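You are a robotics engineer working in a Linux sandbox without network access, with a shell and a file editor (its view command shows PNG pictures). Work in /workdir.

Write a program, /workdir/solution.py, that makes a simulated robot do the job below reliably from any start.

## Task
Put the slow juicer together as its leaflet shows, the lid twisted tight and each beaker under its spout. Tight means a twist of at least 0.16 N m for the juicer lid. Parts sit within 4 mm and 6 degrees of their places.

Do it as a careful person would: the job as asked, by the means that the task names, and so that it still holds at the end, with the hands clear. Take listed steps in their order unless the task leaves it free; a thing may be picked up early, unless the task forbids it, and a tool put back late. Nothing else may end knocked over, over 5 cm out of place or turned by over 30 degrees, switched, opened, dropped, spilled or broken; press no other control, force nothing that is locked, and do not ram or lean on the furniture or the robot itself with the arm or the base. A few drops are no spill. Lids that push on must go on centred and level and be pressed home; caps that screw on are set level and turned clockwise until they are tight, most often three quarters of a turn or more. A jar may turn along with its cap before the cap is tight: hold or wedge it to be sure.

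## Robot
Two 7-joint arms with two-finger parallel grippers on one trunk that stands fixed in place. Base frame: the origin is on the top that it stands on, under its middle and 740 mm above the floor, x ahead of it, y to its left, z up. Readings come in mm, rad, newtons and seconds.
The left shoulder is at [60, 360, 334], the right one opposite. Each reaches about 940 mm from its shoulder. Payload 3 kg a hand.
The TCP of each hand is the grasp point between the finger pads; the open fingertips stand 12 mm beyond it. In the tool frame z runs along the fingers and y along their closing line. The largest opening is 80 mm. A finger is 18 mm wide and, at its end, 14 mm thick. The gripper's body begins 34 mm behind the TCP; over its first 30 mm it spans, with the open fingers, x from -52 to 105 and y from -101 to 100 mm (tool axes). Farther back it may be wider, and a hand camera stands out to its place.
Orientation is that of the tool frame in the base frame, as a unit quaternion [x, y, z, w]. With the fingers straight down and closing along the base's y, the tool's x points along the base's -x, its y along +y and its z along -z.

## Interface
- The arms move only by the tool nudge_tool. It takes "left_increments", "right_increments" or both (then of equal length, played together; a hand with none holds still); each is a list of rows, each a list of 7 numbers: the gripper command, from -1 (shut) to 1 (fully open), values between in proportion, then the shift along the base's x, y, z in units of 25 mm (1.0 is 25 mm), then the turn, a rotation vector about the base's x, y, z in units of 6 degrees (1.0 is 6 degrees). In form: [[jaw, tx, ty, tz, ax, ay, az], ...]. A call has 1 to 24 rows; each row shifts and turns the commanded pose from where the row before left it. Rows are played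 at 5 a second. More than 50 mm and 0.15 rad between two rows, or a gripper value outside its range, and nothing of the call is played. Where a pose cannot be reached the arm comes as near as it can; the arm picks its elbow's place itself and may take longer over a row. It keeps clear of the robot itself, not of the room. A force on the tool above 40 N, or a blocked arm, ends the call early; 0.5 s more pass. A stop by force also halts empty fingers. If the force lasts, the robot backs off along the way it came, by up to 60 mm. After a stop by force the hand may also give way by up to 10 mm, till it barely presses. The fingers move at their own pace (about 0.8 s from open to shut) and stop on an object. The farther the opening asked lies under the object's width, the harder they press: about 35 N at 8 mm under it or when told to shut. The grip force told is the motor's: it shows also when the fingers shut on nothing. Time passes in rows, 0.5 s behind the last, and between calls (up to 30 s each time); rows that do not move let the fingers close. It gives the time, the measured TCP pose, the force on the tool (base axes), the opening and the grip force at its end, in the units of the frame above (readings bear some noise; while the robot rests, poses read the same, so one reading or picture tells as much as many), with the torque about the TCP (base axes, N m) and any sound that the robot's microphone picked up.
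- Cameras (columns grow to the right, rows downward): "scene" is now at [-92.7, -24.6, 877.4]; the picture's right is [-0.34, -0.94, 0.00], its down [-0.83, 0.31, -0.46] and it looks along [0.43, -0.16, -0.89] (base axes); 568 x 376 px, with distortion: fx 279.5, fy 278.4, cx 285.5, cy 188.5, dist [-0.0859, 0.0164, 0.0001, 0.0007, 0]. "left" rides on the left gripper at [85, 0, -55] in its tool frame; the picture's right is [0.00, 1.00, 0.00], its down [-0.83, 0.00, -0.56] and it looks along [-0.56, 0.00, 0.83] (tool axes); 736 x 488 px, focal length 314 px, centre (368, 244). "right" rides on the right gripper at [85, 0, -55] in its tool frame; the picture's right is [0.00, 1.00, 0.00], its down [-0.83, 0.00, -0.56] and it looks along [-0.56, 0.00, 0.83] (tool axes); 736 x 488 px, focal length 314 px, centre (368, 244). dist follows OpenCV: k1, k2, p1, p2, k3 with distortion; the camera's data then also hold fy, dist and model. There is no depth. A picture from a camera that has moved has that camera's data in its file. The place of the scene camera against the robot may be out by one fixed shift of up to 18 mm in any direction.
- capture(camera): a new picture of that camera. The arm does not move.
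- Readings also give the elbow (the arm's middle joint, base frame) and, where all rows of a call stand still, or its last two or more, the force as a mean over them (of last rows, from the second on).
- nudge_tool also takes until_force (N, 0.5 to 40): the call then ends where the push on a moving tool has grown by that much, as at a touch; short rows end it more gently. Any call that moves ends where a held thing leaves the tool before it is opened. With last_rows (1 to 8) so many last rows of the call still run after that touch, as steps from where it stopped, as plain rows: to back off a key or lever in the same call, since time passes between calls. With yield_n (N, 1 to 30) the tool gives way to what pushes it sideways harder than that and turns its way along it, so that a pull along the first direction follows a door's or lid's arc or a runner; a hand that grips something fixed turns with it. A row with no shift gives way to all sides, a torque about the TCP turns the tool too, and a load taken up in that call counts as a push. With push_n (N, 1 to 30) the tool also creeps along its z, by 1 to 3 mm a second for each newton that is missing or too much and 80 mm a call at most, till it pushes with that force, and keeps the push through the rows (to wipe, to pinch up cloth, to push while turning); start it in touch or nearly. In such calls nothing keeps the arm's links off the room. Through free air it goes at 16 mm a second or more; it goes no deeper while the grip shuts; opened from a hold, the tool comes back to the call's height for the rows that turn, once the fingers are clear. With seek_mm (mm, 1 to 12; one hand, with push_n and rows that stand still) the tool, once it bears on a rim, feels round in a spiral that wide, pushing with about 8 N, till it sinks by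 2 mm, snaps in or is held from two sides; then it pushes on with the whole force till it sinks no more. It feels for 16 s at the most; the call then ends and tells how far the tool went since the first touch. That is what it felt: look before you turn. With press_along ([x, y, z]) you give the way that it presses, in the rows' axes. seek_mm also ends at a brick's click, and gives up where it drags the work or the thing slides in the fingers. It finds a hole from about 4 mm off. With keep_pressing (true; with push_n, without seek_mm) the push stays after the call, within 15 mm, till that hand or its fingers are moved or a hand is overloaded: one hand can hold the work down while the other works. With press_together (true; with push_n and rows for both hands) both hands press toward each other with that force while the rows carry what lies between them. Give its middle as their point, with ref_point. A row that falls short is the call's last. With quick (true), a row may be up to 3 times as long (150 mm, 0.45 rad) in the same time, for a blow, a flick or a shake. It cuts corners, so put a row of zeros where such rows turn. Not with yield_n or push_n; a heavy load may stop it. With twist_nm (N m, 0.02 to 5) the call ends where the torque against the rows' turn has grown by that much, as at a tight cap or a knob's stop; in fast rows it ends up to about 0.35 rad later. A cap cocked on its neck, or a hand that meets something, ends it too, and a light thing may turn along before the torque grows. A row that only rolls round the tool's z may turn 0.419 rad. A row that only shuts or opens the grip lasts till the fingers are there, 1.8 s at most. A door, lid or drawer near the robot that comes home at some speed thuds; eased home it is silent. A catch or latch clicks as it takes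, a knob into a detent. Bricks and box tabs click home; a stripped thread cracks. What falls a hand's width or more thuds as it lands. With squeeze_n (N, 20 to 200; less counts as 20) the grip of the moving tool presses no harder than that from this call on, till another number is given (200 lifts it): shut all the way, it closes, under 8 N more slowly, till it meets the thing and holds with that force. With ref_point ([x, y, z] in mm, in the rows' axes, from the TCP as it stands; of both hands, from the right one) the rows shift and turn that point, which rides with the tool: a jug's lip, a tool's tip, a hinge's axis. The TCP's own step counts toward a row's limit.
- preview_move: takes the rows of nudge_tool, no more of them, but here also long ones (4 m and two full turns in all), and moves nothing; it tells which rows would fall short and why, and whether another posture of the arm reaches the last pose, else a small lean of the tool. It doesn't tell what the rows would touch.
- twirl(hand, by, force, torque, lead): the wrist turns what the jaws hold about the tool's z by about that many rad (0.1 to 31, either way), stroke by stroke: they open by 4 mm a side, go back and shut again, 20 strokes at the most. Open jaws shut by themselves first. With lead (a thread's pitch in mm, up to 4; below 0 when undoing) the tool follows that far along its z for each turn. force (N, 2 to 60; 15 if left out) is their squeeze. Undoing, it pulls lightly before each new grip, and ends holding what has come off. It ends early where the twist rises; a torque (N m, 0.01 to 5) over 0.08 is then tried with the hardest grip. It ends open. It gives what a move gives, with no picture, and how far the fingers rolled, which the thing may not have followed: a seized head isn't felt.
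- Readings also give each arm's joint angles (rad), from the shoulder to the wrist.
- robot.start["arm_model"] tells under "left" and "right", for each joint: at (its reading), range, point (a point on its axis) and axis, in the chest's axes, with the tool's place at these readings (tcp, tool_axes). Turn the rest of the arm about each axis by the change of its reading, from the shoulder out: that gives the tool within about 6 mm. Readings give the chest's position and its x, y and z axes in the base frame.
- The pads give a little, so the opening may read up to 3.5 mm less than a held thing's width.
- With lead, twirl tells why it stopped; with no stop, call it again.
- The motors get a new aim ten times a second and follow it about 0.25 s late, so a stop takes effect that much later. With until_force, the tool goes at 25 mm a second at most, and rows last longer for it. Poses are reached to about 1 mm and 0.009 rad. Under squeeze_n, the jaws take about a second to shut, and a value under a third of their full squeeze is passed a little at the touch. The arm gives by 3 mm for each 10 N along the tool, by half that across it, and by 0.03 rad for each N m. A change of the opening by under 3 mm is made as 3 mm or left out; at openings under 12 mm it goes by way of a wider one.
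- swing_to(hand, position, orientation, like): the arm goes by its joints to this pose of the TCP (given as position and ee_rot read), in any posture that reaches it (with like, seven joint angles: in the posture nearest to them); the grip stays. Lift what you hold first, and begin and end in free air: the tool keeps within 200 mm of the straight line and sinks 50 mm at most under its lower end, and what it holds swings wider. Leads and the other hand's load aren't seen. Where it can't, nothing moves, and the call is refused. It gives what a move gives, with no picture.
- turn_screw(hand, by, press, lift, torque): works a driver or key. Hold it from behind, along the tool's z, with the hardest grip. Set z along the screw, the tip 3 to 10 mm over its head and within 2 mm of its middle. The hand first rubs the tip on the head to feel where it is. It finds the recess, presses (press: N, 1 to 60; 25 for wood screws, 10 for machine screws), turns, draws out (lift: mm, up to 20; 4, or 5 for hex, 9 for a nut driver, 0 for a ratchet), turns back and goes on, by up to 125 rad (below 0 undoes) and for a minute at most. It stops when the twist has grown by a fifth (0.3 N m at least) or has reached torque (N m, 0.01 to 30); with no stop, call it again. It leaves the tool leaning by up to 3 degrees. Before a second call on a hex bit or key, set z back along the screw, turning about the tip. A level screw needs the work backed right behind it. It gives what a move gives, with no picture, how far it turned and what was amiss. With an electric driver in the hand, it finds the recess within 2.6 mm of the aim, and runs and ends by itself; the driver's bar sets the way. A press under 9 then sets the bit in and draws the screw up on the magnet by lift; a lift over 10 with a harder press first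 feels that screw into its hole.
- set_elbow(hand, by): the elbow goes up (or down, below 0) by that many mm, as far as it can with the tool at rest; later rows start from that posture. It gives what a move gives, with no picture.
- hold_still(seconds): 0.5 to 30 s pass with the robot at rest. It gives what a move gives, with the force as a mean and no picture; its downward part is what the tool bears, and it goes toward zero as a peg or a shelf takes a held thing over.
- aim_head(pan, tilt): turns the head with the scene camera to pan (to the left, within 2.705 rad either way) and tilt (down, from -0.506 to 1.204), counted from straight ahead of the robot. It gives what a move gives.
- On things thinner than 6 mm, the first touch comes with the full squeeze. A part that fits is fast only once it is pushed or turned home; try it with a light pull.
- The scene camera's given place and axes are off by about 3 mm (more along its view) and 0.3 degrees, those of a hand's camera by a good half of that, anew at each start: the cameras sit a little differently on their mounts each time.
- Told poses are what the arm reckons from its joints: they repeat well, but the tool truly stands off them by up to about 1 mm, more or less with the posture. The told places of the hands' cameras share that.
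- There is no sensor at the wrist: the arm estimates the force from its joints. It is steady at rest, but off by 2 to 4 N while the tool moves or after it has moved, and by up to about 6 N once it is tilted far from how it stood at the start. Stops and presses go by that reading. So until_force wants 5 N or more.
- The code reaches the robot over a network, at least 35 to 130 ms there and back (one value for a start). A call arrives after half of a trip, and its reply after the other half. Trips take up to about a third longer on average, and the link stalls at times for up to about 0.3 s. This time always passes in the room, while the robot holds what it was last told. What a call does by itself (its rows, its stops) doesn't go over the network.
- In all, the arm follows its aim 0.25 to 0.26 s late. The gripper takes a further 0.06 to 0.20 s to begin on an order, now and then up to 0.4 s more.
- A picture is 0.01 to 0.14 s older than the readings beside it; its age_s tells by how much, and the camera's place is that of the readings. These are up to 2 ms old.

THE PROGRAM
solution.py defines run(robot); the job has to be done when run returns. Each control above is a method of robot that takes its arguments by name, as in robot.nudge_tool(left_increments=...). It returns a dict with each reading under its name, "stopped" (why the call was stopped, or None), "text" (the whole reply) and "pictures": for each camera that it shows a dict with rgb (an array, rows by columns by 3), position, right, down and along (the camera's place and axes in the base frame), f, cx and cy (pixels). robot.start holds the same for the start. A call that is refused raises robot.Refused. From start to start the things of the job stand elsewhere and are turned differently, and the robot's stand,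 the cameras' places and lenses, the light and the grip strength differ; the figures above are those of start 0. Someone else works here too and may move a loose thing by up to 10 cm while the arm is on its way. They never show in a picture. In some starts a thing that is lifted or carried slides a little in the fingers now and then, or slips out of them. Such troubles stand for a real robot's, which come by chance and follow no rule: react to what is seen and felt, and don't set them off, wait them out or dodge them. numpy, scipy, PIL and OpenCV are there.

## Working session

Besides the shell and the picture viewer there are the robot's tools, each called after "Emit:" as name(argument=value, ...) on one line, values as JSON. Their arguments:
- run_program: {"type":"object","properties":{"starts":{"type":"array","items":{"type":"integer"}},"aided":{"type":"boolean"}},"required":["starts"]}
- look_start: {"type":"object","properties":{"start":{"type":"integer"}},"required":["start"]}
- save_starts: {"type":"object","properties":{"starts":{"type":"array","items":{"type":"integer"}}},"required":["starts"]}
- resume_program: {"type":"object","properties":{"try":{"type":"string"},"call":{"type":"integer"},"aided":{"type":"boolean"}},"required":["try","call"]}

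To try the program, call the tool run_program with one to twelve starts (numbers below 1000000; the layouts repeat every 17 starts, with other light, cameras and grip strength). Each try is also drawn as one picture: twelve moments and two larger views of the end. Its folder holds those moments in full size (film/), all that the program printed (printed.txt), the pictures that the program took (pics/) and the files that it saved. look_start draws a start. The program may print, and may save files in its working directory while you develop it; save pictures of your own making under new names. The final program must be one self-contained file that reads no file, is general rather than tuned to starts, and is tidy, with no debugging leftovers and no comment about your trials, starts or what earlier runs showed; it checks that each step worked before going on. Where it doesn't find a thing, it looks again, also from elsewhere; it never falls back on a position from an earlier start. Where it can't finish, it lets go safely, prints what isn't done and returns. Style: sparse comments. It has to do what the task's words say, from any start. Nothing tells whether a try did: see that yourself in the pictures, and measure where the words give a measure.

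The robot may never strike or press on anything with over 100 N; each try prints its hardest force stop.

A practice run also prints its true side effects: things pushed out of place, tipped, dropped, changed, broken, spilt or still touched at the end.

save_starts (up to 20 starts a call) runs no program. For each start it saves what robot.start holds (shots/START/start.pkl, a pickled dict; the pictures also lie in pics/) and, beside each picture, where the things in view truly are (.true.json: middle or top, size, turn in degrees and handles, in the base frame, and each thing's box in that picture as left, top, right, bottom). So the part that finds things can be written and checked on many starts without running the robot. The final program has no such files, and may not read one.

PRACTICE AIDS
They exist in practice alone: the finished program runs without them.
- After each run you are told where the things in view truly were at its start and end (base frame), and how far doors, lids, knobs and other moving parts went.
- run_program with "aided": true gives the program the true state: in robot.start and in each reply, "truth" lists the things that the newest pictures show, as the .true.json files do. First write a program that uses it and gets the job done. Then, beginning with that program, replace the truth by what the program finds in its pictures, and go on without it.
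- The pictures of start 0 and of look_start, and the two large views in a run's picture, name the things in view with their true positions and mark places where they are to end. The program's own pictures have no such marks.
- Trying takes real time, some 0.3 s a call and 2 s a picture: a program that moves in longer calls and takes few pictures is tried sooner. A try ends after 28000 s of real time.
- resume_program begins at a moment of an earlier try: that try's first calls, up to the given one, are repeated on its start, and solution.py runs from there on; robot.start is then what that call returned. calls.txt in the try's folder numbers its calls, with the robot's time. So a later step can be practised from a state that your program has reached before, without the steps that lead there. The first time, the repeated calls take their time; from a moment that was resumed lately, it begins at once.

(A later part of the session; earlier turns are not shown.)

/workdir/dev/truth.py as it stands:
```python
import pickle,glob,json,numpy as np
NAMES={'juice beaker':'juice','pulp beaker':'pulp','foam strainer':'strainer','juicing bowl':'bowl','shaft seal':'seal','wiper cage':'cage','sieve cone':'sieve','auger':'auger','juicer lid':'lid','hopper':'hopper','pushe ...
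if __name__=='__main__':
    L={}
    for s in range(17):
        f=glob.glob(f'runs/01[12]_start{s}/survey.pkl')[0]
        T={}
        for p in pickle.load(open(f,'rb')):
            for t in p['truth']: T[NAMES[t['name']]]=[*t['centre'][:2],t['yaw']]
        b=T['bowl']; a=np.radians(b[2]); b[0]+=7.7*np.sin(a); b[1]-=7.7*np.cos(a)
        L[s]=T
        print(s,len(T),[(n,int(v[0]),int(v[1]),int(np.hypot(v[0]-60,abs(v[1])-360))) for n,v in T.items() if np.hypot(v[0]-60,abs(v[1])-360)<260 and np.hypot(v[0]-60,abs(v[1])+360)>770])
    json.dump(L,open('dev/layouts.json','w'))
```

```bash
cd /workdir && cat src/c_kin.py src/d_rig.py
```

```text
# ---------------------------------------------------------------- arm model
# The left arm is the mirror image of the right one.

MIRROR = {"left": np.array([1.0, -1.0, 1.0]), "right": np.ones(3)}
SHOULDER = np.array([60.0, -360.0, 334.0])
UPPER_ARM = np.array([82.5, 0.0, 316.0])
FOREARM = np.array([-82.5, 0.0, 384.0])
WRIST = np.array([-88.0, 0.0, 207.0])
JOINT_AXES = (2, 1, 2, 1, 2, 1, 2)
JOINT_LOW = np.array([-2.862, -1.727, -2.862, 0.105, -2.862, -0.575, -3.647])
JOINT_HIGH = np.array([2.862, 1.727, 2.862, 3.036, 2.862, 3.124, 2.076])
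PARKED = np.array([0.0, -0.48, 0.0, 1.65, 0.0, 1.97, 0.0])

# Spheres (link, x, y, z, radius) round the links.
LINKS = np.array([
    (0, 0, 0, -290, 78), (0, -70, 0, -290, 85), (0, 0, 0, -225, 68), (0, 0, 0, -165, 62),
    (1, 0, -10, -110, 62), (1, 0, -50, -50, 58), (1, 0, -75, 0, 58), (1, 0, -25, 0, 58),
    (2, 0, 25, 0, 58), (2, 0, 75, 0, 58), (2, 0, 50, 55, 58), (2, 0, 10, 115, 60), (2, 0, 0, 170, 60),
    (3, 0, 0, 220, 60), (3, 25, 25, 270, 56), (3, 82, 60, 316, 54), (3, 82, 20, 316, 54),
    (4, 0, -20, 0, 54), (4, 0, -60, 0, 54), (4, -55, -30, 50, 54), (4, -82, 0, 100, 58),
    (5, 0, 0, -225, 56), (5, 0, 45, -175, 44), (5, 0, 80, -125, 34), (5, 0, 88, -70, 38),
    (5, 0, 80, 0, 50), (5, 0, 30, 0, 50),
    (6, 0, 0, 0, 50), (6, -88, 0, -40, 47), (6, -88, 0, 10, 47),
    (7, 0, 0, -135, 47), (7, 0, 55, -125, 32), (7, 0, -55, -125, 32)], float)
PALM = np.array([(x, y, -51, 17) for x in (-11, 11) for y in np.linspace(-84, 84, 8)]
                + [(0, y, -80, 30) for y in np.linspace(-72, 72, 5)]
                + [(-38, 0, -62, 19), (90, 0, -62, 23), (55, 0, -88, 16)], float)
MAST = np.array([(0, 0, 50, 62), (10, 0, 120, 55)]
                + [(-20 - 100 * t, 0, 170 + 640 * t, 32) for t in np.linspace(0, 1, 14)]
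                + [(-110, 0, 880, 90)], float)
ARM_FEET = ((60.0, 360.0, 106.0, 143.0), (60.0, -360.0, 106.0, 143.0))
CAMERA = Pose(np.array([85.0, 0.0, -55.0]), np.array([(0, 1, 0), (-0.829, 0, -0.559), (-0.559, 0, 0.829)]).T)
# Convex pieces of a finger, as corners (distance from its pad, tool z).
FINGER = (((-2, 14), (15, 14), (17, -6), (-2, -8)), ((2, -6), (17, -6), (29, -24), (28, -40), (12, -40), (12, -20)))


def frames(hand, q):
    """Origins and axes of the eight link frames for postures q (n by 7); the last is the tool's."""
    axes, origin = np.tile(np.eye(3), (len(q), 1, 1)), np.tile(SHOULDER, (len(q), 1))
    all_axes, origins = [axes], [origin]
    for i, axis in enumerate(JOINT_AXES):
        if i in (3, 4, 6):
            origin = origin + axes @ {3: UPPER_ARM, 4: FOREARM, 6: WRIST}[i]
        axes = axes @ rot(axis, q[:, i])
        all_axes.append(axes)
        origins.append(origin)
    m = MIRROR[hand]
    return np.stack(origins, 1) * m, np.stack(all_axes, 1) * np.outer(m, m)


def tool_pose(hand, q):
    origins, axes = frames(hand, np.atleast_2d(q))
    return Pose(origins[0, 7], axes[0, 7])


def postures(hand, tool, samples=48):
    """Postures that reach a tool pose, sampled along the last joint."""
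    m = MIRROR[hand]
    q7 = np.linspace(JOINT_LOW[6], JOINT_HIGH[6], samples)
    r6 = tool.axes * np.outer(m, m) @ rot(2, -q7)
    reach = tool.position * m - r6 @ WRIST - SHOULDER
    l1, l2 = norm(UPPER_ARM), norm(FOREARM)
    found = []
    with np.errstate(invalid="ignore"):
        q4 = (np.arccos((norm(reach) ** 2 - l1 ** 2 - l2 ** 2) / (2 * l1 * l2))
              + np.arcsin(UPPER_ARM[0] / l1) - np.arcsin(FOREARM[0] / l2))
        v = rot(1, -q4) @ UPPER_ARM + FOREARM
        w = np.einsum("nij,ni->nj", r6, reach)
        for flip in (1, -1):
            q6 = flip * np.arccos(v[:, 2] / np.hypot(w[:, 0], w[:, 2])) - np.arctan2(w[:, 0], w[:, 2])
            q6 = wrap(q6 - 1.5) + 1.5
            u = np.einsum("nij,nj->ni", rot(1, q6), w)
            q5 = wrap(np.arctan2(v[:, 1], v[:, 0]) - np.arctan2(u[:, 1], u[:, 0]))
            r3 = r6 @ rot(1, -q6) @ rot(2, -q5) @ rot(1, -q4)
            for s in (1, -1):
                found.append(np.stack([np.arctan2(s * r3[:, 1, 2], s * r3[:, 0, 2]), s * np.arccos(r3[:, 2, 2]),
                                       np.arctan2(s * r3[:, 2, 1], -s * r3[:, 2, 0]), q4, q5, q6, q7], 1))
        q = np.vstack(found)
        return q[joint_room(q) > 0]


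def joint_room(q):
    return np.minimum(q - JOINT_LOW, JOINT_HIGH - q).min(-1)


def follow(hand, q, shift, steps):
    """Postures (steps by n by 7) along a straight tool move made with the least joint motion."""
    start, aim_axes = (f[:, 7] for f in frames(hand, q))
    signs = np.where(np.array(JOINT_AXES) == 2, MIRROR[hand][1], 1.0)
    path = []
    for t in np.linspace(0, 1, steps + 1)[1:]:
        aim = start + t * shift
        for _ in range(3):
            origins, axes = frames(hand, q)
            spin = np.stack([axes[:, i + 1, :, a] for i, a in enumerate(JOINT_AXES)], 1) * signs[:, None]
            jacobian = np.concatenate([np.cross(spin, origins[:, 7:] - origins[:, 1:]) / 1000, spin], 2)
            twist = np.cross(axes[:, 7], aim_axes, axis=1).sum(2) / 2
            error = np.concatenate([(aim - origins[:, 7]) / 1000, twist], 1)
            square = jacobian.transpose(0, 2, 1) @ jacobian + 1e-4 * np.eye(6)
            q = q + (jacobian @ np.linalg.solve(square, error[..., None]))[..., 0]
        lost = norm(frames(hand, q)[0][:, 7] - aim) > 2
        path.append(np.where(lost[:, None], JOINT_HIGH + 1, q))


def awkwardness(hand, q):
    """Low for an upright elbow and joints far from their ends."""
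    elbow = frames(hand, q)[0][:, 4]
    stretch = np.clip(0.9 - q[:, 3], 0, None)
    ends = (0.03 / np.clip(np.minimum(q - JOINT_LOW, JOINT_HIGH - q), 0.03, None)).sum(1)
    highest = SHOULDER[2] + norm(UPPER_ARM) * np.cos(np.hypot(q[:, 1], 0.25))
    return (0.25 * np.abs(q[:, [0, 2, 4]]).sum(1) + 0.15 * np.abs(q[:, 0] - q[:, 2]) + ends + 4 * stretch
            + np.clip(highest - elbow[:, 2], 0, None) / 100)


def link_spheres(hand, q):
    origins, axes = frames(hand, q)
    link = LINKS[:, 0].astype(int)
    return origins[:, link] + np.einsum("nkij,kj->nki", axes[:, link], LINKS[:, 1:4] * MIRROR[hand]), LINKS[:, 4]


def posture_gap(hand, a, b):
    """How far apart the arm stands in two postures, from the elbow on."""
    spheres = link_spheres(hand, np.array([a, b]))[0][:, LINKS[:, 0] >= 3]
    return norm(spheres[0] - spheres[1]).max()


def finger_spheres(opening):
    shape = [(-4, 7, 6, 6), (4, 7, 6, 6), (0, 7, -3, 9), (0, 17, -22, 11)]
    return np.array([(x, s * (opening / 2 + y), z, r) for x, y, z, r in shape for s in (1, -1)], float)


def sphere_gap(a, ra, b, rb):
    square = (a ** 2).sum(-1)[..., :, None] + (b ** 2).sum(-1)[..., None, :] - 2 * a @ np.swapaxes(b, -1, -2)
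    return (np.sqrt(np.maximum(square, 0)) - ra[:, None] - rb).min((-1, -2))


def placed_spheres(pose, spheres):
    return np.column_stack([pose.point(spheres[:, :3]), spheres[:, 3]])


def arm_spheres(hand, q):
    hand_spheres = placed_spheres(tool_pose(hand, q), np.vstack([PALM, finger_spheres(80)]))
    centres, radii = link_spheres(hand, q[None])
    return np.vstack([np.column_stack([centres[0], radii]), hand_spheres])


@dataclass
class Room:
    """The walls, the table's left edge and the leaflets (right end, left end, foot)."""
    front: float = 735.0
    side: float = -535.0
    edge: float = 685.0
    leaflets: tuple = ((-2000.0, 2000.0, 515.0),)

    def gap(self, centres, radii):
        x, y, z = np.moveaxis(centres, -1, 0)
        gap = np.minimum(self.front - x, y - self.side) - 6
        for right, left, foot in self.leaflets:
            face = 0.81 * (foot - x) + 0.586 * z
            gap = np.minimum(gap, np.maximum.reduce([face, right - y, y - left, z - 268]) - 4)
        return (gap - radii).min(-1)


def post_gap(centres, radii, posts):
    """Free distance of spheres from upright cylinders (x, y, radius, top)."""
    gap = np.full(centres.shape[:-1], 1000.0)
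    for x, y, radius, top in posts:
        out, over = np.hypot(centres[..., 0] - x, centres[..., 1] - y) - radius, centres[..., 2] - top
        gap = np.minimum(gap, np.hypot(out.clip(0), over.clip(0)) + np.maximum(out, over).clip(None, 0))
    return (gap - radii).min(-1)


def clearance(room, hand, q, other_q, tips, posts, touched=()):
    """Free distance of each posture from the room, the posts and the robot.

    tips: spheres in the tool frame round the fingers and their load; only they may come near the touched posts.
    """
    links, link_radii = link_spheres(hand, q)
    origins, axes = frames(hand, q)
    tool = np.vstack([PALM, tips])
    centres = np.concatenate([links, origins[:, 7:] + tool[:, :3] @ axes[:, 7].transpose(0, 2, 1)], 1)
    link = np.concatenate([LINKS[:, 0], np.full(len(PALM), 8), np.full(len(tips), 9)])
    radii = np.concatenate([link_radii, tool[:, 3]])
    wider = radii + 8 * (link < 8)
    fixed = np.vstack([arm_spheres(other_hand(hand), other_q), MAST])

    def between(a, b):
        return sphere_gap(centres[:, a], radii[a], centres[:, b], radii[b]) - 4

    moving = link >= 2
    body = moving & (link < 9)
    return np.minimum.reduce([
        room.gap(centres[:, moving], wider[moving]),
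        post_gap(centres[:, moving], wider[moving], posts),
        post_gap(centres[:, body], wider[body], touched) + 2,
        post_gap(centres[:, body], radii[body], ARM_FEET),
        (centres[:, body, 2] - wider[body]).min(1),
        sphere_gap(centres[:, moving], radii[moving], fixed[:, :3], fixed[:, 3]) - 13,
        between(link >= 5, link <= 2), between(link >= 8, link == 3)])


# ---------------------------------------------------------------- moving

NOTHING = np.zeros((0, 4))
UPRIGHT_STRETCH = 45.0
# Swings stay above every loose part, wherever it may have been moved to.
BLANKET = (300.0, 0.0, 3000.0, 100.0)


class Rig:
    """The robot's controls, with planning round what is known of the room."""

    def __init__(self, robot, parts):
        self.robot, self.parts = robot, parts
        self.state = robot.start
        self.room = Room()
        self.jaw = {hand: 80.0 for hand in HANDS}
        self.load = {hand: NOTHING for hand in HANDS}
        self.aim = {hand: self.pose(hand) for hand in HANDS}
        self.failed = []
        self.random = np.random.default_rng(0)

    def read(self, hand, name):
        return np.array(self.state[f"{hand}_{name}"], float)

    def pose(self, hand):
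        return Pose(self.read(hand, "position"), Rotation.from_quat(self.read(hand, "ee_rot")).as_matrix())

    def joints(self, hand):
        return self.read(hand, "joint angles")

    def call(self, control, **arguments):
        reply = getattr(self.robot, control)(**arguments)
        if "left_position" in reply:
            self.state = reply
        return reply

    def rows(self, hand, start, goal, step, turn_step=0.14):
        shift, turn = goal.position - start.position, vector_of(goal.axes @ start.axes.T)
        count = int(max(1, np.ceil(norm(shift) / step), np.ceil(norm(turn) / turn_step)))
        return [[float(v) for v in (self.jaw[hand] / 40 - 1, *(shift / count / 25), *(turn / count / (6 * DEG)))]] * count

    def in_reach(self, hand, *goals):
        """Whether the robot can move the tool straight from one pose to the next."""
        rows = [row for a, b in zip((self.aim[hand], *goals), goals) for row in self.rows(hand, a, b, 25)]
        return f"{hand} hand would fall short" not in self.robot.preview_move(**{f"{hand}_increments": rows[:24]})

    def glide(self, hand, goal, step=40.0, turn_step=0.14, **options):
        """Moves the tool in a straight line. Returns why it stopped early, or None."""
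        rows = self.rows(hand, self.aim[hand], goal, step, turn_step)
        for done in range(0, len(rows), 24):
            stopped = self.call("nudge_tool", **{f"{hand}_increments": rows[done:done + 24]}, **options)["stopped"]
            if stopped:
                break
        now = self.pose(hand)
        astray = norm(now.position - goal.position) > 6 or norm(vector_of(now.axes @ goal.axes.T)) > 0.05
        self.aim[hand] = now if stopped or astray or "push_n" in options else goal
        return stopped

    def lift(self, hand, by, **options):
        return self.glide(hand, self.aim[hand].raised(by), **options)

    def set_jaws(self, hand, opening, squeeze=200):
        self.jaw[hand] = float(np.clip(opening, 0, 80))
        self.glide(hand, self.aim[hand], squeeze_n=squeeze)
        return float(self.read(hand, "opening"))

    def posts(self, parts):
        return [post for part in parts if part.pose for post in part.standing_posts()]

    def free(self, hand, q):
        """Free distance of postures on a swing."""
        tips = np.vstack([finger_spheres(self.read(hand, "opening")), self.load[hand]])
        posts = [BLANKET] + [post for post in self.posts(self.parts) if post[3] > BLANKET[3]]
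        gap = clearance(self.room, hand, q, self.joints(other_hand(hand)), tips, posts)
        return np.where(joint_room(q) > 0.015, gap, -100.0)

    def passable(self, hand, a, b):
        """Whether a plain swing of the joints from a to b is clear and stays near the straight line."""
        t = np.linspace(0, 1, int(np.abs(b - a).max() / 0.05) + 3)[:, None]
        q = a + t * (b - a)
        origins, axes = frames(hand, q)
        tcp = origins[:, 7]
        if norm(tcp - tcp[0] - t * (tcp[-1] - tcp[0])).max() > 170 or tcp[:, 2].min() < min(tcp[[0, -1], 2]) - 35:
            return False
        if axes[:, 7, 2, 2].max() > -0.4:
            return False
        gap = self.free(hand, q)
        ramp = 30 * np.abs(b - a).max()
        needed = np.minimum(20, np.minimum(gap[0] - 2 + ramp * t[:, 0], gap[-1] - 2 + ramp * (1 - t[:, 0])))
        return bool((gap >= needed).all())

    def route(self, hand, start, goal):
        """Postures to swing through, found with two growing trees."""
        if self.passable(hand, start, goal):
            return [goal]
        trees = [[[start]], [[goal]]]
        for attempt in range(900):
            start_or_goal = (start, goal)[attempt % 2]
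            between = start + self.random.random() * (goal - start) if attempt % 3 else start_or_goal
            q = between + self.random.random() * 0.7 * (PARKED - between) + self.random.normal(0, 0.1 + attempt / 800, 7)
            if self.free(hand, q[None])[0] < 21:
                continue
            joined = []
            for tree in trees:
                near = sorted(tree, key=lambda path: norm(path[-1] - q) + 0.5 * len(path))[:3]
                path = next((path for path in near if self.passable(hand, path[-1], q)), None)
                if path:
                    tree.append(path + [q])
                    joined.append(path)
            if len(joined) == 2:
                return joined[0][1:] + [q] + joined[1][::-1]
        return None

    def swing(self, hand, start, goal, longest=1.4):
        """Swings along one leg of a route, in pieces so short that the robot seeks no way of its own."""
        tool, middle = tool_pose(hand, goal), (start + goal) / 2
        length = max(np.abs(goal - start).max(), norm(vector_of(tool.axes @ tool_pose(hand, start).axes.T)))
        if length > min(longest, 0.5 if min(start[5], goal[5]) < 0.35 else np.inf):
            return self.swing(hand, start, middle, longest) and self.swing(hand, middle, goal, longest)
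        try:
            reply = self.call("swing_to", hand=hand, position=tool.position.tolist(), like=goal.tolist(),
                              orientation=Rotation.from_matrix(tool.axes).as_quat().tolist())
        except self.robot.Refused:
            debug("refused", hand, start, goal, tool.position)
            return length > 0.2 and self.swing(hand, start, goal, length * 0.7)
        self.aim[hand] = self.pose(hand) if reply["stopped"] else tool
        if reply["stopped"]:
            debug("swing stopped", hand, start.tolist(), goal.tolist(), self.joints(hand).tolist())
            raise Trouble(f"a swing of the {hand} arm {reply['stopped']}")
        if posture_gap(hand, self.joints(hand), goal) > 25:
            debug("posture differs", hand, goal, self.joints(hand))
        return posture_gap(hand, self.joints(hand), goal) < 50

    def travel(self, hand, goal):
        """Goes to a posture. Returns whether the arm got there."""
        for _ in range(3):
            route = self.route(hand, self.joints(hand), goal)
            if route is None:
                debug("no route", hand, self.joints(hand), goal)
                return False
            if all(self.swing(hand, self.joints(hand), q) for q in route):
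                return True
        return False

    def comfortable(self, hand, tool):
        """The free postures for a tool pose, the most comfortable first."""
        q = postures(hand, tool)
        q = q[joint_room(q) > 0.05]
        if len(q):
            q = q[self.free(hand, q) > 15]
        return q[np.argsort(awkwardness(hand, q) + 0.1 * norm(q - self.joints(hand)))] if len(q) else q

    def reach(self, hand, tool):
        return any(self.travel(hand, q) for q in self.comfortable(hand, tool)[:2])

    def enter(self, way):
        """Goes to the top of a way down. Returns whether the way can be taken from there."""
        if self.travel(way.hand, way.top) and self.in_reach(way.hand, way.tool.raised(UPRIGHT_STRETCH), way.tool.raised(-3)):
            return True
        debug("way barred", way.hand, way.tool.position)
        self.failed.append(way)
        return False

    def distrust(self, hand, tool):
        """How often a way to about this tool pose has failed."""
        return sum(way.hand == hand and apart(way.tool, tool) < 25 and norm(vector_of(way.tool.axes @ tool.axes.T)) < 0.45
                   for way in self.failed)

    def park(self, hand):
        if posture_gap(hand, self.joints(hand), PARKED) > 50 and not self.travel(hand, PARKED):
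            raise Trouble(f"the {hand} arm found no way to its rest")
```

```bash
cd /workdir && cat src/f_see.py src/g_find.py; cat dev/lib.py dev/show.py dev/ed.py
```

```text
# ---------------------------------------------------------------- seeing

CHANNELS = np.array([[0.6, 0.6, 0.6], [2.0, -2.4, 0.0], [0.0, 1.6, -2.2]], np.float32)
# Bounds of log(red / green), log(green / blue) and log brightness, taken against the table's wood.
COLOURS = {
    "wood": ((-0.1, -0.075, -1.0), (0.12, 0.2, 9)),
    "red": ((0.45, -9, -9), (9, 0.2, 9)),
    "orange": ((0.25, 0.2, -9), (9, 9, 9)),
    "brown": ((0.04, -0.02, -1.6), (0.3, 0.6, -0.1)),
    "glass": ((-0.25, -0.25, -0.7), (0.0, 0.0, 9)),
    "grey": ((-9, -9, -9), (0.08, -0.06, 9)),
    "black": ((-9, -9, -9), (0.5, 9, -0.6))}


def sample(image, pixels):
    flat = pixels.reshape(-1, 2).astype(np.float32)
    padded = np.zeros((len(flat) // 1024 + 1, 1024, 2), np.float32)
    padded.reshape(-1, 2)[:len(flat)] = flat
    values = cv2.remap(image, padded, None, cv2.INTER_LINEAR).reshape(len(padded) * 1024, -1)
    return values[:len(flat)].reshape(*pixels.shape[:-1], values.shape[1])


def blur(image, sigma):
    return cv2.GaussianBlur(image, (0, 0), sigma)


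def edge_fields(rgb, noise=None):
    """The structure tensor, the edges as doubled-angle vectors of length up to 1, and the noise level."""
    mixed = cv2.transform(rgb, CHANNELS)
    mixed[..., 1:] = blur(mixed[..., 1:], 0.8)
    dx, dy = cv2.Sobel(mixed, -1, 1, 0), cv2.Sobel(mixed, -1, 0, 1)
    xx, yy, xy = (np.einsum("ijk,ijk->ij", a, b) for a, b in ((dx, dx), (dy, dy), (dx, dy)))
    noise = noise or 2 * np.median(xx + yy) + 1
    level = np.maximum(1.3 * (blur(xx + yy, 2.0) + noise), xx + yy)
    return np.dstack([xx, yy, xy]), np.dstack([xx - yy, 2 * xy]) / level[..., None], noise


@dataclass
class Lens:
    """What has been learnt of a hand's camera: how it sits off its told place, and how the wood looks to it."""
    error: np.ndarray = field(default_factory=lambda: np.zeros(6))
    doubt: np.ndarray = field(default_factory=lambda: np.array([1.5, 1.5, 2.5, 0.003, 0.003, 0.003]))
    wood: np.ndarray = field(default_factory=lambda: np.zeros(3))


class View:
    """A picture from a hand's camera, with its edges and what the robot itself hides in it."""

    def __init__(self, picture, lens, opening, spheres):
        self.lens = lens
        self.told = Pose(np.array(picture["position"], float),
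                         np.array([picture["right"], picture["down"], picture["along"]], float).T)
        self.focal, self.centre = picture["f"], np.array([picture["cx"], picture["cy"]], float)
        self.rgb = blur(picture["rgb"].astype(np.float32), 0.8)
        self.bright = np.percentile(self.rgb[::4, ::4].max(2), 75)
        self.tensor, self.edges, self.noise = edge_fields(self.rgb)
        self.depth = np.full(self.rgb.shape[:2], 3000, np.float32)
        self.cover(opening, spheres)

    @property
    def camera(self):
        return Pose(self.told.point(self.lens.error[:3]), self.told.axes @ turn_of(self.lens.error[3:]))

    def pixels(self, ahead):
        return ahead[..., :2] / np.maximum(ahead[..., 2:], 1) * self.focal + self.centre

    def project(self, points):
        return self.pixels(self.camera.local(points))

    def cover(self, opening, spheres):
        centres = self.camera.local(spheres[:, :3])
        around = np.array([(np.cos(a), np.sin(a), 0) for a in np.arange(12) * np.pi / 6])
        for i in np.argsort(-centres[:, 2]):
            if centres[i, 2] > spheres[i, 3]:
                facing = Rotation.align_vectors([centres[i]], [UP])[0].as_matrix()
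                self.fill(centres[i] + spheres[i, 3] * around @ facing.T, centres[i, 2])
        for side in (1, -1):
            for piece in FINGER:
                corners = [(x, side * (opening / 2 + y), z) for y, z in piece for x in (-11, 11)]
                self.fill(CAMERA.local(np.array(corners)), 0)

    def fill(self, ahead, depth):
        corners = np.clip(self.pixels(ahead), -3000, 3000).astype(np.int32)
        cv2.fillConvexPoly(self.depth, cv2.convexHull(corners), float(depth))

    def sees(self, points):
        ahead = self.camera.local(points)
        pixels = self.pixels(ahead)
        inside = ((pixels > 3) & (pixels < np.array(self.depth.shape[::-1]) - 4)).all(-1)
        return inside & (ahead[..., 2] > 20) & (ahead[..., 2] < sample(self.depth, pixels)[..., 0])

    def tone(self, points):
        red, green, blue = np.moveaxis(np.log(sample(self.rgb, self.project(points)) + 8), -1, 0)
        return np.stack([red - green, green - blue, np.maximum(red, blue) - np.log(self.bright + 8)], -1)

    def shows(self, colour, points):
        low, high = COLOURS[colour] + self.lens.wood
        tone = self.tone(points)
        return ((tone > low) & (tone < high)).all(-1)


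def hidden(part, points, eye):
    """Which points the part's opaque bodies hide from the eye, all in the part's frame."""
    covered = np.zeros(len(points), bool)
    for body in part.bodies:
        if body.opaque:
            section = np.array(body.section, float)
            (r0, z0), (r1, z1) = section[:-1].T, section[1:].T
            rise = np.where(z1 == z0, 1e-3, z1 - z0)
            p = (points - body.origin) @ body.axes
            ray = (eye - points) @ body.axes
            ray /= norm(ray)[:, None]
            radius, growth = r0 + (r1 - r0) / rise * (p[:, 2:] - z0), (r1 - r0) / rise * ray[:, 2:]
            a = (ray[:, :2] ** 2).sum(1)[:, None] - growth ** 2
            b = (p[:, :2] * ray[:, :2]).sum(1)[:, None] - radius * growth
            c = (p[:, :2] ** 2).sum(1)[:, None] - radius ** 2
            with np.errstate(invalid="ignore", divide="ignore"):
                reach = (-b + np.array([1, -1])[:, None, None] * np.sqrt(b * b - a * c)) / a
                share = (p[:, 2:] + reach * ray[:, 2:] - z0) / rise
                covered |= ((reach > 0.8) & (share >= 0) & (share <= 1)).any((0, 2))
    return covered


def stroke(start, end, spacing):
    """Points along a straight edge, each with its direction."""
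    start, way = np.asarray(start, float), np.subtract(end, start)
    count = max(1, int(norm(way) / spacing))
    points = start + (np.arange(count)[:, None] + 0.5) / count * way
    return np.hstack([points, np.tile(way / norm(way), (count, 1))])


def circle(radius, height, spacing):
    angle = np.linspace(0, 2 * np.pi, max(12, int(2 * np.pi * radius / spacing)), endpoint=False)
    cos, sin, zero = np.cos(angle), np.sin(angle), np.zeros_like(angle)
    return np.column_stack([radius * cos, radius * sin, zero + height, -sin, cos, zero])


def outline(part, eye, spacing, turned=True):
    """The edges that a part shows to the eye, in its frame; without turned, only those that no turn changes."""
    edges = [stroke(*line, spacing) for line in part.lines if turned]
    for body in part.bodies:
        if not turned and not body.centred:
            continue
        x, y, z = (eye - body.origin) @ body.axes
        found = [circle(r, h, spacing) for r, h in set(body.section) if r > 0]
        for (r0, z0), (r1, z1) in zip(body.section, body.section[1:]):
            grazing = (r0 + (r1 - r0) / (z1 - z0) * (z - z0)) / (np.hypot(x, y) + 1e-6) if abs(z1 - z0) > 4 else 1
            for angle in np.arctan2(y, x) + np.array([1, -1]) * np.arccos(grazing) if abs(grazing) < 1 else ():
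                cos, sin = np.cos(angle), np.sin(angle)
                found.append(stroke((r0 * cos, r0 * sin, z0), (r1 * cos, r1 * sin, z1), spacing))
        found = np.vstack(found)
        edges.append(np.hstack([body.origin + found[:, :3] @ body.axes.T, found[:, 3:] @ body.axes.T]))
    edges = np.vstack(edges)
    return edges[~hidden(part, edges[:, :3], eye)]


def visible(view, points, others):
    shown = view.sees(points)
    for other in others:
        shown &= ~hidden(other, other.pose.local(points), other.pose.local(view.camera.position))
    return shown


def shown_edges(view, part, pose, others=(), spacing=3.0, turned=True):
    """A part's visible edge points in the room, their normals in the picture and the share of the outline they are."""
    edges = outline(part, pose.local(view.camera.position), spacing, turned)
    points, ways = pose.point(edges[:, :3]), edges[:, 3:] @ pose.axes.T
    shown = visible(view, points, others)
    along = view.project(points[shown] + 0.1 * ways[shown]) - view.project(points[shown])
    return points[shown], along[:, ::-1] * (1, -1) / (norm(along)[:, None] + 1e-9), shown.mean()


def doubled(normals):
    return np.stack([normals[..., 0] ** 2 - normals[..., 1] ** 2, 2 * normals[..., 0] * normals[..., 1]], -1)


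def agreement(views, part, pose, shifts=np.zeros((1, 3)), others=(), turned=True):
    """How well the pictures' edges follow the part's outline at each shift, and how many views' worth show it."""
    total, weight = np.zeros(len(shifts)), 0.0
    for view in views:
        if view.sees(pose.point(circle(part.radius, part.height / 2, 20)[:, :3])).any():
            points, normals, share = shown_edges(view, part, pose, others, part.radius / 8, turned)
            if share > 0.15:
                field_ = sample(view.edges, view.project(points + shifts[:, None]))
                total += share * (field_ * doubled(normals)).sum(-1).mean(-1)
                weight += share
    return total / (weight + 0.1), weight


def colouring(views, colour, points):
    """The share of the points (along the last axis) that show the colour."""
    seen = [view.sees(points) for view in views]
    hits = sum((view.shows(colour, points) & mask).sum(-1) for view, mask in zip(views, seen))
    return hits / (sum(mask.sum(-1) for mask in seen) + 1)


def flat_grid(low, high, step, height=0.0):
    x, y = np.meshgrid(*(np.arange(a, b + step / 2, step) for a, b in zip(low, high)))
    return np.dstack([x, y, np.full(x.shape, float(height))])


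def likely_spots(views, part, low, high, count, step=2.5):
    """Places on the table where a ring of the part's size and colour shows."""
    colour, radius, height = part.patch
    grid = flat_grid(np.subtract(low, 70), np.add(high, 70), step, height)
    around = flat_grid((-70, -70), (70, 70), step)[..., :2]

    def ring(*radii):
        weights = np.max([np.clip(1 - np.abs(norm(around) - r) / step, 0, 1) for r in radii], 0)
        return weights / weights.sum()

    def gather(image, kernel):
        return cv2.filter2D(image.astype(np.float32), -1, kernel)

    rim = ring(*(r for body in part.bodies if body.centred for r, h in body.section if r and abs(h - height) < 4))
    across = rim[..., None] * doubled(around / (norm(around)[..., None] + 1e-9))
    seen, edges, tint = 0, 0, 0
    for view in views:
        mask = view.sees(grid)
        seen += mask
        edges += edge_fields(sample(view.rgb, view.project(grid)), view.noise)[1] * mask[..., None]
        tint += view.shows(colour, grid) & mask
    score = (sum(gather(edges[..., i], across[..., i]) for i in (0, 1)) / (gather(seen, rim) + 0.3)
             * (0.2 + gather(tint, ring(radius)) / (gather(seen, ring(radius)) + 0.3)))
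    peaks = (score == ndimage.maximum_filter(score, 9)) & ((grid[..., :2] > low) & (grid[..., :2] < high)).all(-1)
    return grid[peaks][np.argsort(-score[peaks])[:count]] * (1, 1, 0)


def best_shift(views, part, pose, reach, others=(), turned=True):
    """Slides a pose level to where the outline fits best."""
    nearest = min(norm(view.told.position - pose.position) for view in views)
    shifts = flat_grid((-reach, -reach), (reach, reach), max(nearest / 300, reach / 20)).reshape(-1, 3)
    score, _ = agreement(views, part, pose, shifts, others, turned)
    return Pose(pose.position + shifts[score.argmax()], pose.axes), score.max()


def best_near(views, part, pose, shifts, turns, pivot, others=()):
    """The best fitting of the poses shifted and turned about a pivot; a small change is the likelier."""
    found = []
    for turn in turns:
        turned = Pose(pivot + turn_of(turn) @ (pose.position - pivot), turn_of(turn) @ pose.axes)
        score = agreement(views, part, turned, shifts, others)[0] - 0.006 * norm(shifts) - 0.4 * norm(turn)
        found.append((score.max(), Pose(turned.position + shifts[score.argmax()], turned.axes)))
    return max(found, key=lambda pair: pair[0])[1]


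def best_turn(views, part, pose, others=()):
    """Turns a pose about its axis to where the marks and straight edges fit best."""
    turns = pose.axes @ rot(2, np.arange(0, part.period, 3 * DEG))
    score = np.zeros(len(turns))
    for colour, start, end in part.marks:
        points = pose.position + stroke(start, end, 2.0)[:, :3] @ turns.transpose(0, 2, 1)
        score += colouring(views, colour, points) / len(part.marks)
    score += [2 * agreement(views, part, Pose(pose.position, axes), others=others)[0][0] for axes in turns]
    return Pose(pose.position, turns[score.argmax()])


def edge_offsets(view, points, normals, reach):
    """For each point, the distance in pixels along its normal to the best edge, and a weight."""
    steps = np.arange(-reach - 0.5, reach + 0.51, 0.5)
    pixels = view.project(points)[:, None] + steps[:, None] * normals[:, None]
    nx, ny = normals.T
    alike = np.einsum("nsk,nk->ns", sample(view.edges, pixels), doubled(normals))
    slope = np.sqrt(np.einsum("nsk,kn->ns", sample(view.tensor, pixels), [nx * nx, ny * ny, 2 * nx * ny]).clip(0))
    peak = (slope[:, 1:-1] >= slope[:, 2:]) & (slope[:, 1:-1] > slope[:, :-2])
    merit = peak * alike[:, 1:-1] * np.exp(-0.5 * (steps[1:-1] / reach) ** 2)
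    row, best = np.arange(len(points)), merit.argmax(1) + 1
    before, top, after = (slope[row, best + i] for i in (-1, 0, 1))
    found = merit.max(1) > 0.3
    offset = found * (steps[best] + 0.25 * (before - after) / np.minimum(before - 2 * top + after, -1e-6))
    return offset, found * alike[row, best] / (1 + (3 * offset / reach) ** 2)


LEVEL = (30, 30, 0.01, 1e-4, 1e-4, 0.3)


def fit(views, parts, poses, doubt=LEVEL, others=(), lenses=(), reaches=(5, 4, 3, 2, 2, 1.5, 1.5)):
    """Refines poses, and the given lenses, against the edges. doubt: how far a pose may be off (shift, turn)."""
    spread = np.concatenate([np.multiply(doubt, (1, 1, 1, 1, 1, 1 if part.period else 1e-4)) for part in parts]
                            + [lens.doubt for lens in lenses])
    change, moved, errors = np.zeros(len(spread)), list(poses), [lens.error for lens in lenses]
    for reach in reaches:
        square, pull = np.diag(spread ** -2.0), -change / spread ** 2
        for view in views:
            camera = view.camera
            lens_columns = [6 * (len(parts) + k) + i for k, lens in enumerate(lenses) if lens is view.lens for i in range(6)]
            for k, (part, pose) in enumerate(zip(parts, moved)):
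                points, normals, share = shown_edges(view, part, pose, [p for p in others if p is not part])
                if share < 0.1:
                    continue
                offset, weight = edge_offsets(view, points, normals, reach)
                ahead = camera.local(points)
                inward = -(normals * ahead[:, :2]).sum(1) / ahead[:, 2]
                slope = view.focal / ahead[:, 2:] * np.column_stack([normals, inward])
                in_room = slope @ camera.axes.T
                columns = list(range(6 * k, 6 * k + 6)) + lens_columns
                rows = np.hstack([in_room, np.cross(points - pose.position, in_room), -slope, np.cross(slope, ahead)])
                rows = rows[:, :len(columns)]
                square[np.ix_(columns, columns)] += rows.T @ (rows * weight[:, None]) / 8
                pull[columns] += rows.T @ (weight * offset) / 8
        change += np.linalg.solve(square, pull)
        blocks = change.reshape(-1, 6)
        moved = [Pose(pose.position + c[:3], turn_of(c[3:]) @ pose.axes) for pose, c in zip(poses, blocks)]
        for lens, error, c in zip(lenses, errors, blocks[len(parts):]):
            lens.error = error + c
    return moved


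# ---------------------------------------------------------------- finding

LEAFLET = Part("leaflet", (), ((0, 0, 210, 265),), None, period=2 * np.pi,
               lines=(((-95, -210, 2), (-95, 210, 2)), ((95, -210, 264), (95, 210, 264)),
                      ((-95, -210, 2), (95, -210, 264)), ((-95, 210, 2), (95, 210, 264))))
TABLE_WIDTH = 1220.0


def learn_wood(views):
    grid = flat_grid((100, -500), (500, 400), 8)
    views[0].lens.wood = np.median(np.vstack([view.tone(grid)[view.sees(grid)] for view in views]), 0) * (1, 1, 0)


def measure_room(views, room):
    """Finds the walls, where the wood ends, and the leaflet."""
    grid = flat_grid((100, -1000), (900, 800), 4)
    x, y = grid[0, :, 0], grid[:, 0, 1]
    wood = np.any([view.shows("wood", grid) & view.sees(grid) for view in views], 0)
    across = ndimage.uniform_filter1d(wood[:, x < 500].mean(1), int(TABLE_WIDTH / 4), mode="constant")
    room.side = y[across.argmax()] - TABLE_WIDTH / 2
    room.edge = room.side + TABLE_WIDTH
    on_table = (y > room.side) & (y < room.edge)
    room.front = x[np.cumsum(wood[on_table].mean(0) - 0.3).argmax()]
    bare = ndimage.uniform_filter1d(wood[:, (x > room.front - 170) & (x < room.front - 60)].mean(1) + ~on_table, 105)
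    spot = np.array([room.front - 115, y[bare.argmin()], 0])
    pose, _ = max((best_shift(views, LEAFLET, Pose(spot, rot(2, yaw * DEG)), 24) for yaw in range(-3, 4)),
                  key=lambda found: found[1])
    right, left = pose.point(LEAFLET.lines[0])
    room.leaflets = [(right[1] - 6, left[1] + 6, min(right[0], left[0])), (room.edge, 3000.0, room.front - 215)]


def merit(views, part, pose, others=()):
    """Near 1 where a part stands plainly at that pose, under 0.25 where it doesn't."""
    colour, radius, height = part.patch
    tint = colouring(views, colour, pose.point(circle(radius, height, 3)[:, :3]))
    return agreement(views, part, pose, others=others, turned=False)[0][0] * (0.4 + tint)


def presence(view, part, pose, others):
    """How well the edges of one view follow the part's outline, 0 if little of it shows."""
    score, share = agreement([view], part, pose, others=others)
    return score[0] * (share + 0.1) / max(share, 0.15)


def overlaps(part, pose, other, other_pose):
    return norm((pose.position - other_pose.position)[:2]) < 0.8 * (part.posts[0][2] + other.posts[0][2])


def identify(views, parts, low, high, standing, others=()):
    """Poses on the table for those of the parts that show between low and high, beside what is known to stand."""
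    offers = []
    for part in parts:
        for spot in likely_spots(views, part, low, high, 7):
            pose, _ = best_shift(views, part, Pose(spot), 7.5, others, turned=False)
            offers.append((merit(views, part, pose, others), part, pose))
    found, taken = {}, [(part, part.pose) for part in standing]
    for score, part, pose in sorted(offers, key=lambda offer: -offer[0] * offer[1].posts[0][2] ** 0.3):
        if score > 0.3 and part not in found and not any(overlaps(part, pose, *other) for other in taken):
            found[part] = best_turn(views, part, pose, others) if part.period else pose
            taken.append((part, pose))
    return found
import sys,json,time,pickle,glob,os
os.environ['OMP_NUM_THREADS']='1'
for _n in 'a_head dbg b_parts c_kin d_rig e_plan f_see g_find'.split(): exec(compile(open(f'/workdir/src/{_n}.py').read(),_n,'exec'))
sys.path.insert(0,'/workdir/dev')
from truth import NAMES
from mont import mont
PARTS=juicer_parts()
def truepose(truth,n):
    for t in truth:
        if NAMES.get(t['name'])==n:
            P=Pose(np.array([*t['centre'][:2],t['foot_top_z'][0]]),rot(2,t['yaw']*DEG)); P.tilt=t['tilt']
            if n=='bowl': P.position=P.point([0,-7.7,0])
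            return P
def mkview(p,lens=None):
    h=p['hand']; st=p['state']; sph=[MAST]
    for hh in HANDS:
        q=np.array(st.get(f'{hh}_joint angles',PARKED)); c,r=link_spheres(hh,q[None]); k=LINKS[:,0]<(5 if hh==h else 9); sph.append(np.c_[c[0],r][k])
    v=View(p,lens or Lens(wood=np.array([.2,.3,0])),st[f'{h}_opening'],np.vstack(sph)); v.truth=p['truth']; v.hand=h; return v
def overlay(v,P,pad=12,size=500,gain=1.5,P2=None):
    uv=v.project(P); lo=np.clip(uv.min(0)-pad,0,None); hi=np.minimum(uv.max(0)+pad,[735,487]); s=size/max(hi-lo)
    rgb=v.rgb.copy(); rgb[v.depth<3000]*=np.array([.8,.8,1.2],np.float32)
    M=np.array([[s,0,-lo[0]*s],[0,s,-lo[1]*s]]); im=cv2.warpAffine((255*(rgb.clip(0,255)/255.)**(1/gain)).astype(np.uint8),M,(size,size),flags=cv2.INTER_CUBIC)
    for u in (uv-lo)*s: cv2.circle(im,(int(u[0]*16),int(u[1]*16)),18,(0,255,0),-1,cv2.LINE_AA,4)
    if P2 is not None:
        for u in (v.project(P2)-lo)*s: cv2.circle(im,(int(u[0]*16),int(u[1]*16)),22,(0,0,255),-1,cv2.LINE_AA,4)
    return im
def survey(s):
    return pickle.load(open(glob.glob(f'/workdir/runs/01[12]_start{s}/survey.pkl')[0],'rb'))[1:]
LAY=json.load(open('/workdir/dev/layouts.json'))

def surveyviews(s):
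    lenses={h:Lens() for h in HANDS}
    vs=[mkview(p,lenses[p['hand']]) for p in survey(s)]
    G=flat_grid((100,-520),(500,400),8)
    for h in HANDS:
        lenses[h].wood=np.median(np.vstack([v.tone(G)[v.sees(G)] for v in vs if v.hand==h]),0)*(1,1,0)
    T={}
    for v in vs:
        for n in PARTS:
            P=truepose(v.truth,n)
            if P is not None: T[n]=P
    return vs,lenses,T

def looks(run):
    f=open(f'/workdir/runs/{run}/looks.pkl','rb'); L=[]
    while True:
        try: L.append(pickle.load(f))
        except EOFError: return L
def picfiles(run):
    return [f for f in sorted(glob.glob(f'/workdir/runs/{run}/pics/*.png')) if not os.path.basename(f).startswith('000')]
def runview(run,n,lens=None):
    """n: the picture's number in debug.txt"""
    from PIL import Image
    L=looks(run)[n-1]; f=picfiles(run)[n-1]; j=json.load(open(f[:-4]+'.json'))
    j=j.get('camera',j); j['rgb']=np.array(Image.open(f).convert('RGB')); h=L['hand']; st=L['state']; o=other_hand(h)
    sph=np.vstack([MAST,arm_spheres(h,np.array(st[f'{h}_joint angles']))[:np.sum(LINKS[:,0]<5)],arm_spheres(o,np.array(st[f'{o}_joint angles']))])
    v=View(j,lens or Lens(wood=np.array([.2,.3,0])),st[f'{h}_opening'],sph); v.hand=h; v.raw=j['rgb']; v.state=st
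    v.tool=Pose(np.array(st[f'{h}_position']),Rotation.from_quat(st[f'{h}_ee_rot']).as_matrix()); v.truth=L.get('truth'); v.file=f
    return v
import sys; sys.path.insert(0,'/workdir/dev')
from lib import *
from PIL import Image
run=sys.argv[1]; ns=[int(a) for a in sys.argv[2].split(',')]; box=[int(a) for a in sys.argv[3].split(',')] if len(sys.argv)>3 else [0,0,736,488]
F=picfiles(run); cols=int(sys.argv[4]) if len(sys.argv)>4 else 3; W=1500//cols; H=int(W*(box[3]-box[1])/(box[2]-box[0]))
ims=[]
for n in ns:
    im=np.array(Image.open(F[n-1]).convert('RGB').crop(box).resize((W,H),Image.BICUBIC)); cv2.putText(im,str(n),(5,22),0,.7,(255,255,0),2); ims.append(im)
while len(ims)%cols: ims.append(ims[0]*0)
Image.fromarray(np.vstack([np.hstack(ims[i:i+cols]) for i in range(0,len(ims),cols)])).save('/tmp/show.png')
def sub(f,a,b,n=1):
    f='/workdir/src/'+f+'.py'
    s=open(f).read(); assert s.count(a)>=1,(f,a); assert n!=1 or s.count(a)==1,(f,a,s.count(a)); open(f,'w').write(s.replace(a,b))
```

```bash
cd /workdir && ls runs/038_start6; cut -c1-200 runs/038_start6/debug.txt | tail -n 110
```

```text
calls.txt
debug.txt
film
film.png
looks.pkl
pics
printed.txt
solution.py
posture differs right [-0.5 -1.2  1.   2.9  0.8  1.6 -0.6] [-0.5 -1.3  1.   2.8  0.8  1.6 -0.6]
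  41 hold pulp err [-0.6 -0.1 -0.6] 0.76 [-0.4 -0.1  0.1]
  41 spot base err [-0.2 -0.3  0. ] yaw 0.7 0.86 kept
  42 hold pulp err [-0.  -0.  -0.3] 0.75 [0.3 0.2 0.1]
  42 spot base err [-0.2 -0.3  0. ] yaw 0.7 0.0
  43 spot base err [ 0.2 -0.3  0. ] yaw 0.69 0.83 kept
TROUBLE pulp the base does not stay where it is seen
  44 hold pulp err [-0.  -0.6 -0.2] 0.76 [-0.  -1.  -0.4]
lowered pulp [ 0.4  0.3 -0. ] [ 0.5 -0.4  2.2] True
PLAN pulp left 0 0.0 0.89 [  0.   0. 140.] None 263.9
  45 spot pulp err [-0.7 -0.1 -0. ] 0.68
  46 spot pulp err [-0.3 -0.2 -0. ] 0.78
  47 spot pulp err [-0.1 -0.1 -0. ] 0.68
closed across 58.5 57.7
  48 hold pulp err [-0.8 -0.6 -0.3] 0.71 [-0.7 -0.8 -0.9]
  49 hold pulp err [-0.7  0.7  0. ] 0.68 [-1.8  0.9  0.3]
  49 spot base err [-0.3  0.2  0. ] yaw 0.56 0.9 kept
  50 hold pulp err [-1.4  0.2 -0.2] 0.78 [ 0.7 -0.6  0.8]
  50 spot base err [-0.8  0.3  0. ] yaw 0.49 0.64 kept
lowered pulp [ 0.3 -0.1  0.2] [ 1.6 -0.4  2.7] True
  51 spot base err [-1.   0.5  0. ] yaw 0.47 0.62 kept
  51 seated pulp err [-1.   0.9  0. ] 0.77
PLACE pulp [ 0.4 -0.1  0. ] 0.0 0.0 True ('truly', array([ 0.3, -1.4,  0. ]), -11.0)
PLAN strainer right 0 0.0 1.1 [  0.   0. 140.] None 313.0
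  52 spot strainer err [ 0.2 -0.3 -0. ] 0.79
  53 spot strainer err [ 0.1 -0.5 -0. ] 0.81
  54 spot strainer err [ 0.5 -0.8 -0. ] 0.75
closed across 58.8 59.3
  55 hold strainer err [-0.2  0.1 -0.8] 0.65 [ 0.1  1.4 -0.5]
  56 hold strainer err [-0.3  0.4 -0.1] lean 0.36 0.65 [-0.5 -0.6  0.6]
  56 spot base err [-0.   0.2  0. ] yaw 0.45 0.63 kept
  57 hold strainer err [ 0.3  0.  -0.3] lean 0.37 0.6 [ 0.5 -0.3 -0.7]
  57 spot base err [ 0.6 -0.2  0. ] yaw 0.45 0.53 kept
lowered strainer [ 1.1 -0.4 -0.4] [0.4 0.2 0.6] True
  58 spot base err [ 0.9 -0.3  0. ] yaw 0.48 0.65 kept
  58 seated strainer err [0.1 0.4 0. ] 0.72
PLACE strainer [ 0.7 -0.9 -0. ] 0.0 0.0 True ('truly', array([ 1.5, -0.8,  0. ]), -107.0)
PLAN bowl left 0 0.0 0.71 [  0.   0. 140.] None 352.9
  59 spot bowl err [-0.9  0.3 -0. ] yaw 0.34 0.55
  60 spot bowl err [-0.7  0.5 -0. ] yaw 0.31 0.55
  61 spot bowl err [-0.5 -0.2 -0. ] yaw 1.65 0.41
closed across 3.2 2.7
  62 hold bowl err [-0.7  0.2 -0.7] yaw 2.61 0.37 [-0.7  0.2 -0.5]
  63 hold bowl err [-0.1  0.5 -0.8] yaw 2.31 0.4 [-0.2  0.6 -0. ]
  63 spot base err [0.2 0.1 0. ] yaw 0.46 0.6 kept
  64 hold bowl err [ 0.2  0.1 -0.6] yaw 2.32 0.42 [-0.1 -0.3  0.1]
  64 spot base err [-0.1  0.2  0. ] yaw 0.47 0.58 kept
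lowered bowl [-1.  -0.4 17.4] [-0.2 -2.1 -1.1] True
lowered bowl [ 0.5  0.2 18.1] [ 1.  -1.5 -1.1] True
lowered bowl [-2.3  0.7 15.7] [-1.  -0.8 -2.1] True
lowered bowl [-0.2 -1.2 16.8] [-1.1 -0.7 -2.9] True
lowered bowl [-1.2  2.  17.7] [-2.2 -2.2 -0.5] True
  65 hold bowl err [-0.2  0.2 -0.6] yaw 2.97 tilt 1 0.35 [ 0.6  0.5 -0.2]
  65 spot base err [-0.2  0.4 -0. ] yaw 0.46 0.58 kept
  66 hold bowl err [-0.4  0.1 -1.1] yaw 1.84 tilt 1 0.36 [-0.1 -0.2 -0.2]
  66 spot base err [-0.3  0.4 -0. ] yaw 0.46 0.58 kept
lowered bowl [-1.7 -0.4 12.8] [ 0.  -1.8 -1.1] True
lowered bowl [ 1.  -0.9 17.7] [-0.8 -1.8 -1.2] True
lowered bowl [-1.6 -0.7 10.5] [ 2.3 -1.6 -1.8] True
lowered bowl [-1.2 -2.3 14. ] [ 0.1  0.4 -1.3] True
lowered bowl [ 0.   1.7 15.7] [-0.2 -1.2 -1. ] True
  67 hold bowl err [ 0.1 -0.2 -1.4] yaw 4.01 tilt 2 0.34 [-0.1 -0.  -0.1]
  67 spot base err [-0.3  0.3 -0. ] yaw 0.45 0.56 kept
  68 hold bowl err [ 0.2  0.6 -1.1] yaw 2.89 tilt 2 0.35 [0.  0.5 0.2]
  68 spot base err [-0.4  0.4 -0. ] yaw 0.45 0.58 kept
lowered bowl [ 0.6  0.2 19.3] [ 1.3 -0.3 -1.4] True
lowered bowl [ 2.1  0.3 17.6] [ 2.  -0.3 -0.7] True
lowered bowl [-2.7  0.4 13.5] [-0.9  0.1  1.5] True
lowered bowl [-0.8 -2.2 14.1] [-0.1 -0.9  0. ] True
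lowered bowl [-0.6  0.1 15.5] [ 1.  -0.3 -0.1] True
  69 hold bowl err [ 1.1  2.7 -2.3] yaw 4.17 tilt 8 lean 6.52 0.34 [ 2.   3.1 -0.7]
  69 spot base err [-0.5  0.3 -0. ] yaw 0.44 0.54 kept
  70 hold bowl err [ 0.1  0.3 -1.6] yaw 4.67 tilt 2 0.33 [ 0.5  0.3 -0.4]
  70 spot base err [-0.4  0.3 -0. ] yaw 0.44 0.52 kept
lowered bowl [-0.   0.4 17. ] [ 1.6  0.2 -2.4] True
lowered bowl [ 1.2  0.7 17.4] [ 2.5  1.3 -1. ] True
lowered bowl [-1.1 -0.1 16.8] [ 1.6  0.5 -1.1] True
lowered bowl [-0.3 -0.1 17. ] [ 2.4  0.2 -2.1] True
lowered bowl [-0.3  2.  16.3] [ 2.4 -0.7 -1.4] True
TROUBLE bowl it does not go into its seat
  71 hold bowl err [-0.5 -0.5 -3. ] yaw 3.33 tilt 4 0.24 [-0.5 -1.1 -1.6]
lowered bowl [ 0.8 -0.2 -1.8] [-0.5  0.7  4.5] False
PLAN bowl right 0 0.0 1.08 [  0.   0. 140.] None 509.5
  72 spot bowl err [-0.6  0.4 -0. ] yaw 0.73 0.54
  73 spot bowl err [-0.7  0.  -0. ] yaw 0.58 0.54
  74 spot bowl err [-0.4 -0.1  0. ] yaw 0.87 0.4
closed across 3.2 2.7
  75 hold bowl err [-0.3  0.1 -0.4] yaw 2.04 lean 0.31 0.35 [-0.1 -0.4 -0.5]
  76 hold bowl err [ 0.8 -0.2 -0.5] yaw 2.51 0.33 [ 0.5 -0.5 -1.2]
  76 spot base err [ 0.9  0.1 -0. ] yaw 0.5 0.34
  77 hold bowl err [ 0.2 -0.5 -0.3] yaw 1.18 0.36 [0.3 0.2 0.6]
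  77 spot base err [ 1.   0.1 -0. ] yaw 0.54 0.35
lowered bowl [-0.6 -0.9 -0.6] [-2.3  0.5 -1.2] True
  78 spot base err [ 1.2  0.1 -0. ] yaw 0.51 0.47 kept
  78 seated bowl err [ 0.7  0.4 -0. ] yaw 1.21 0.49
PLACE bowl [-0.8 -0.2 -0. ] 0.0 -0.3 True ('truly', array([-0.4, -0.6,  0. ]), -1.0)
PLAN seal right 1 -30.0 4.23 [  0.   0. 140.] [390. -10.   0.] 551.4
  79 spot seal err [ 0.1 -0.2 -0.5] 0.92
  80 spot seal err [-0.1 -0.4 -0.5] 0.86
  81 spot seal err [-0.2 -1.2 -0.5] 0.72
closed across 7 9.0
  82 hold seal err [ 0.  -0.7 -0.1] tilt 2 lean 1.38 0.67 [-1.2  2.2  0.9]
TROUBLE seal there is no place to put it down
TROUBLE seal there is no place to put it down
TROUBLE seal there is no place to put it down
TROUBLE seal there is no place to put it down
TROUBLE seal there is no place to put it down
TROUBLE seal there is no place to put it down
TROUBLE seal there is no place to put it down
TROUBLE seal there is no place to put it down
```

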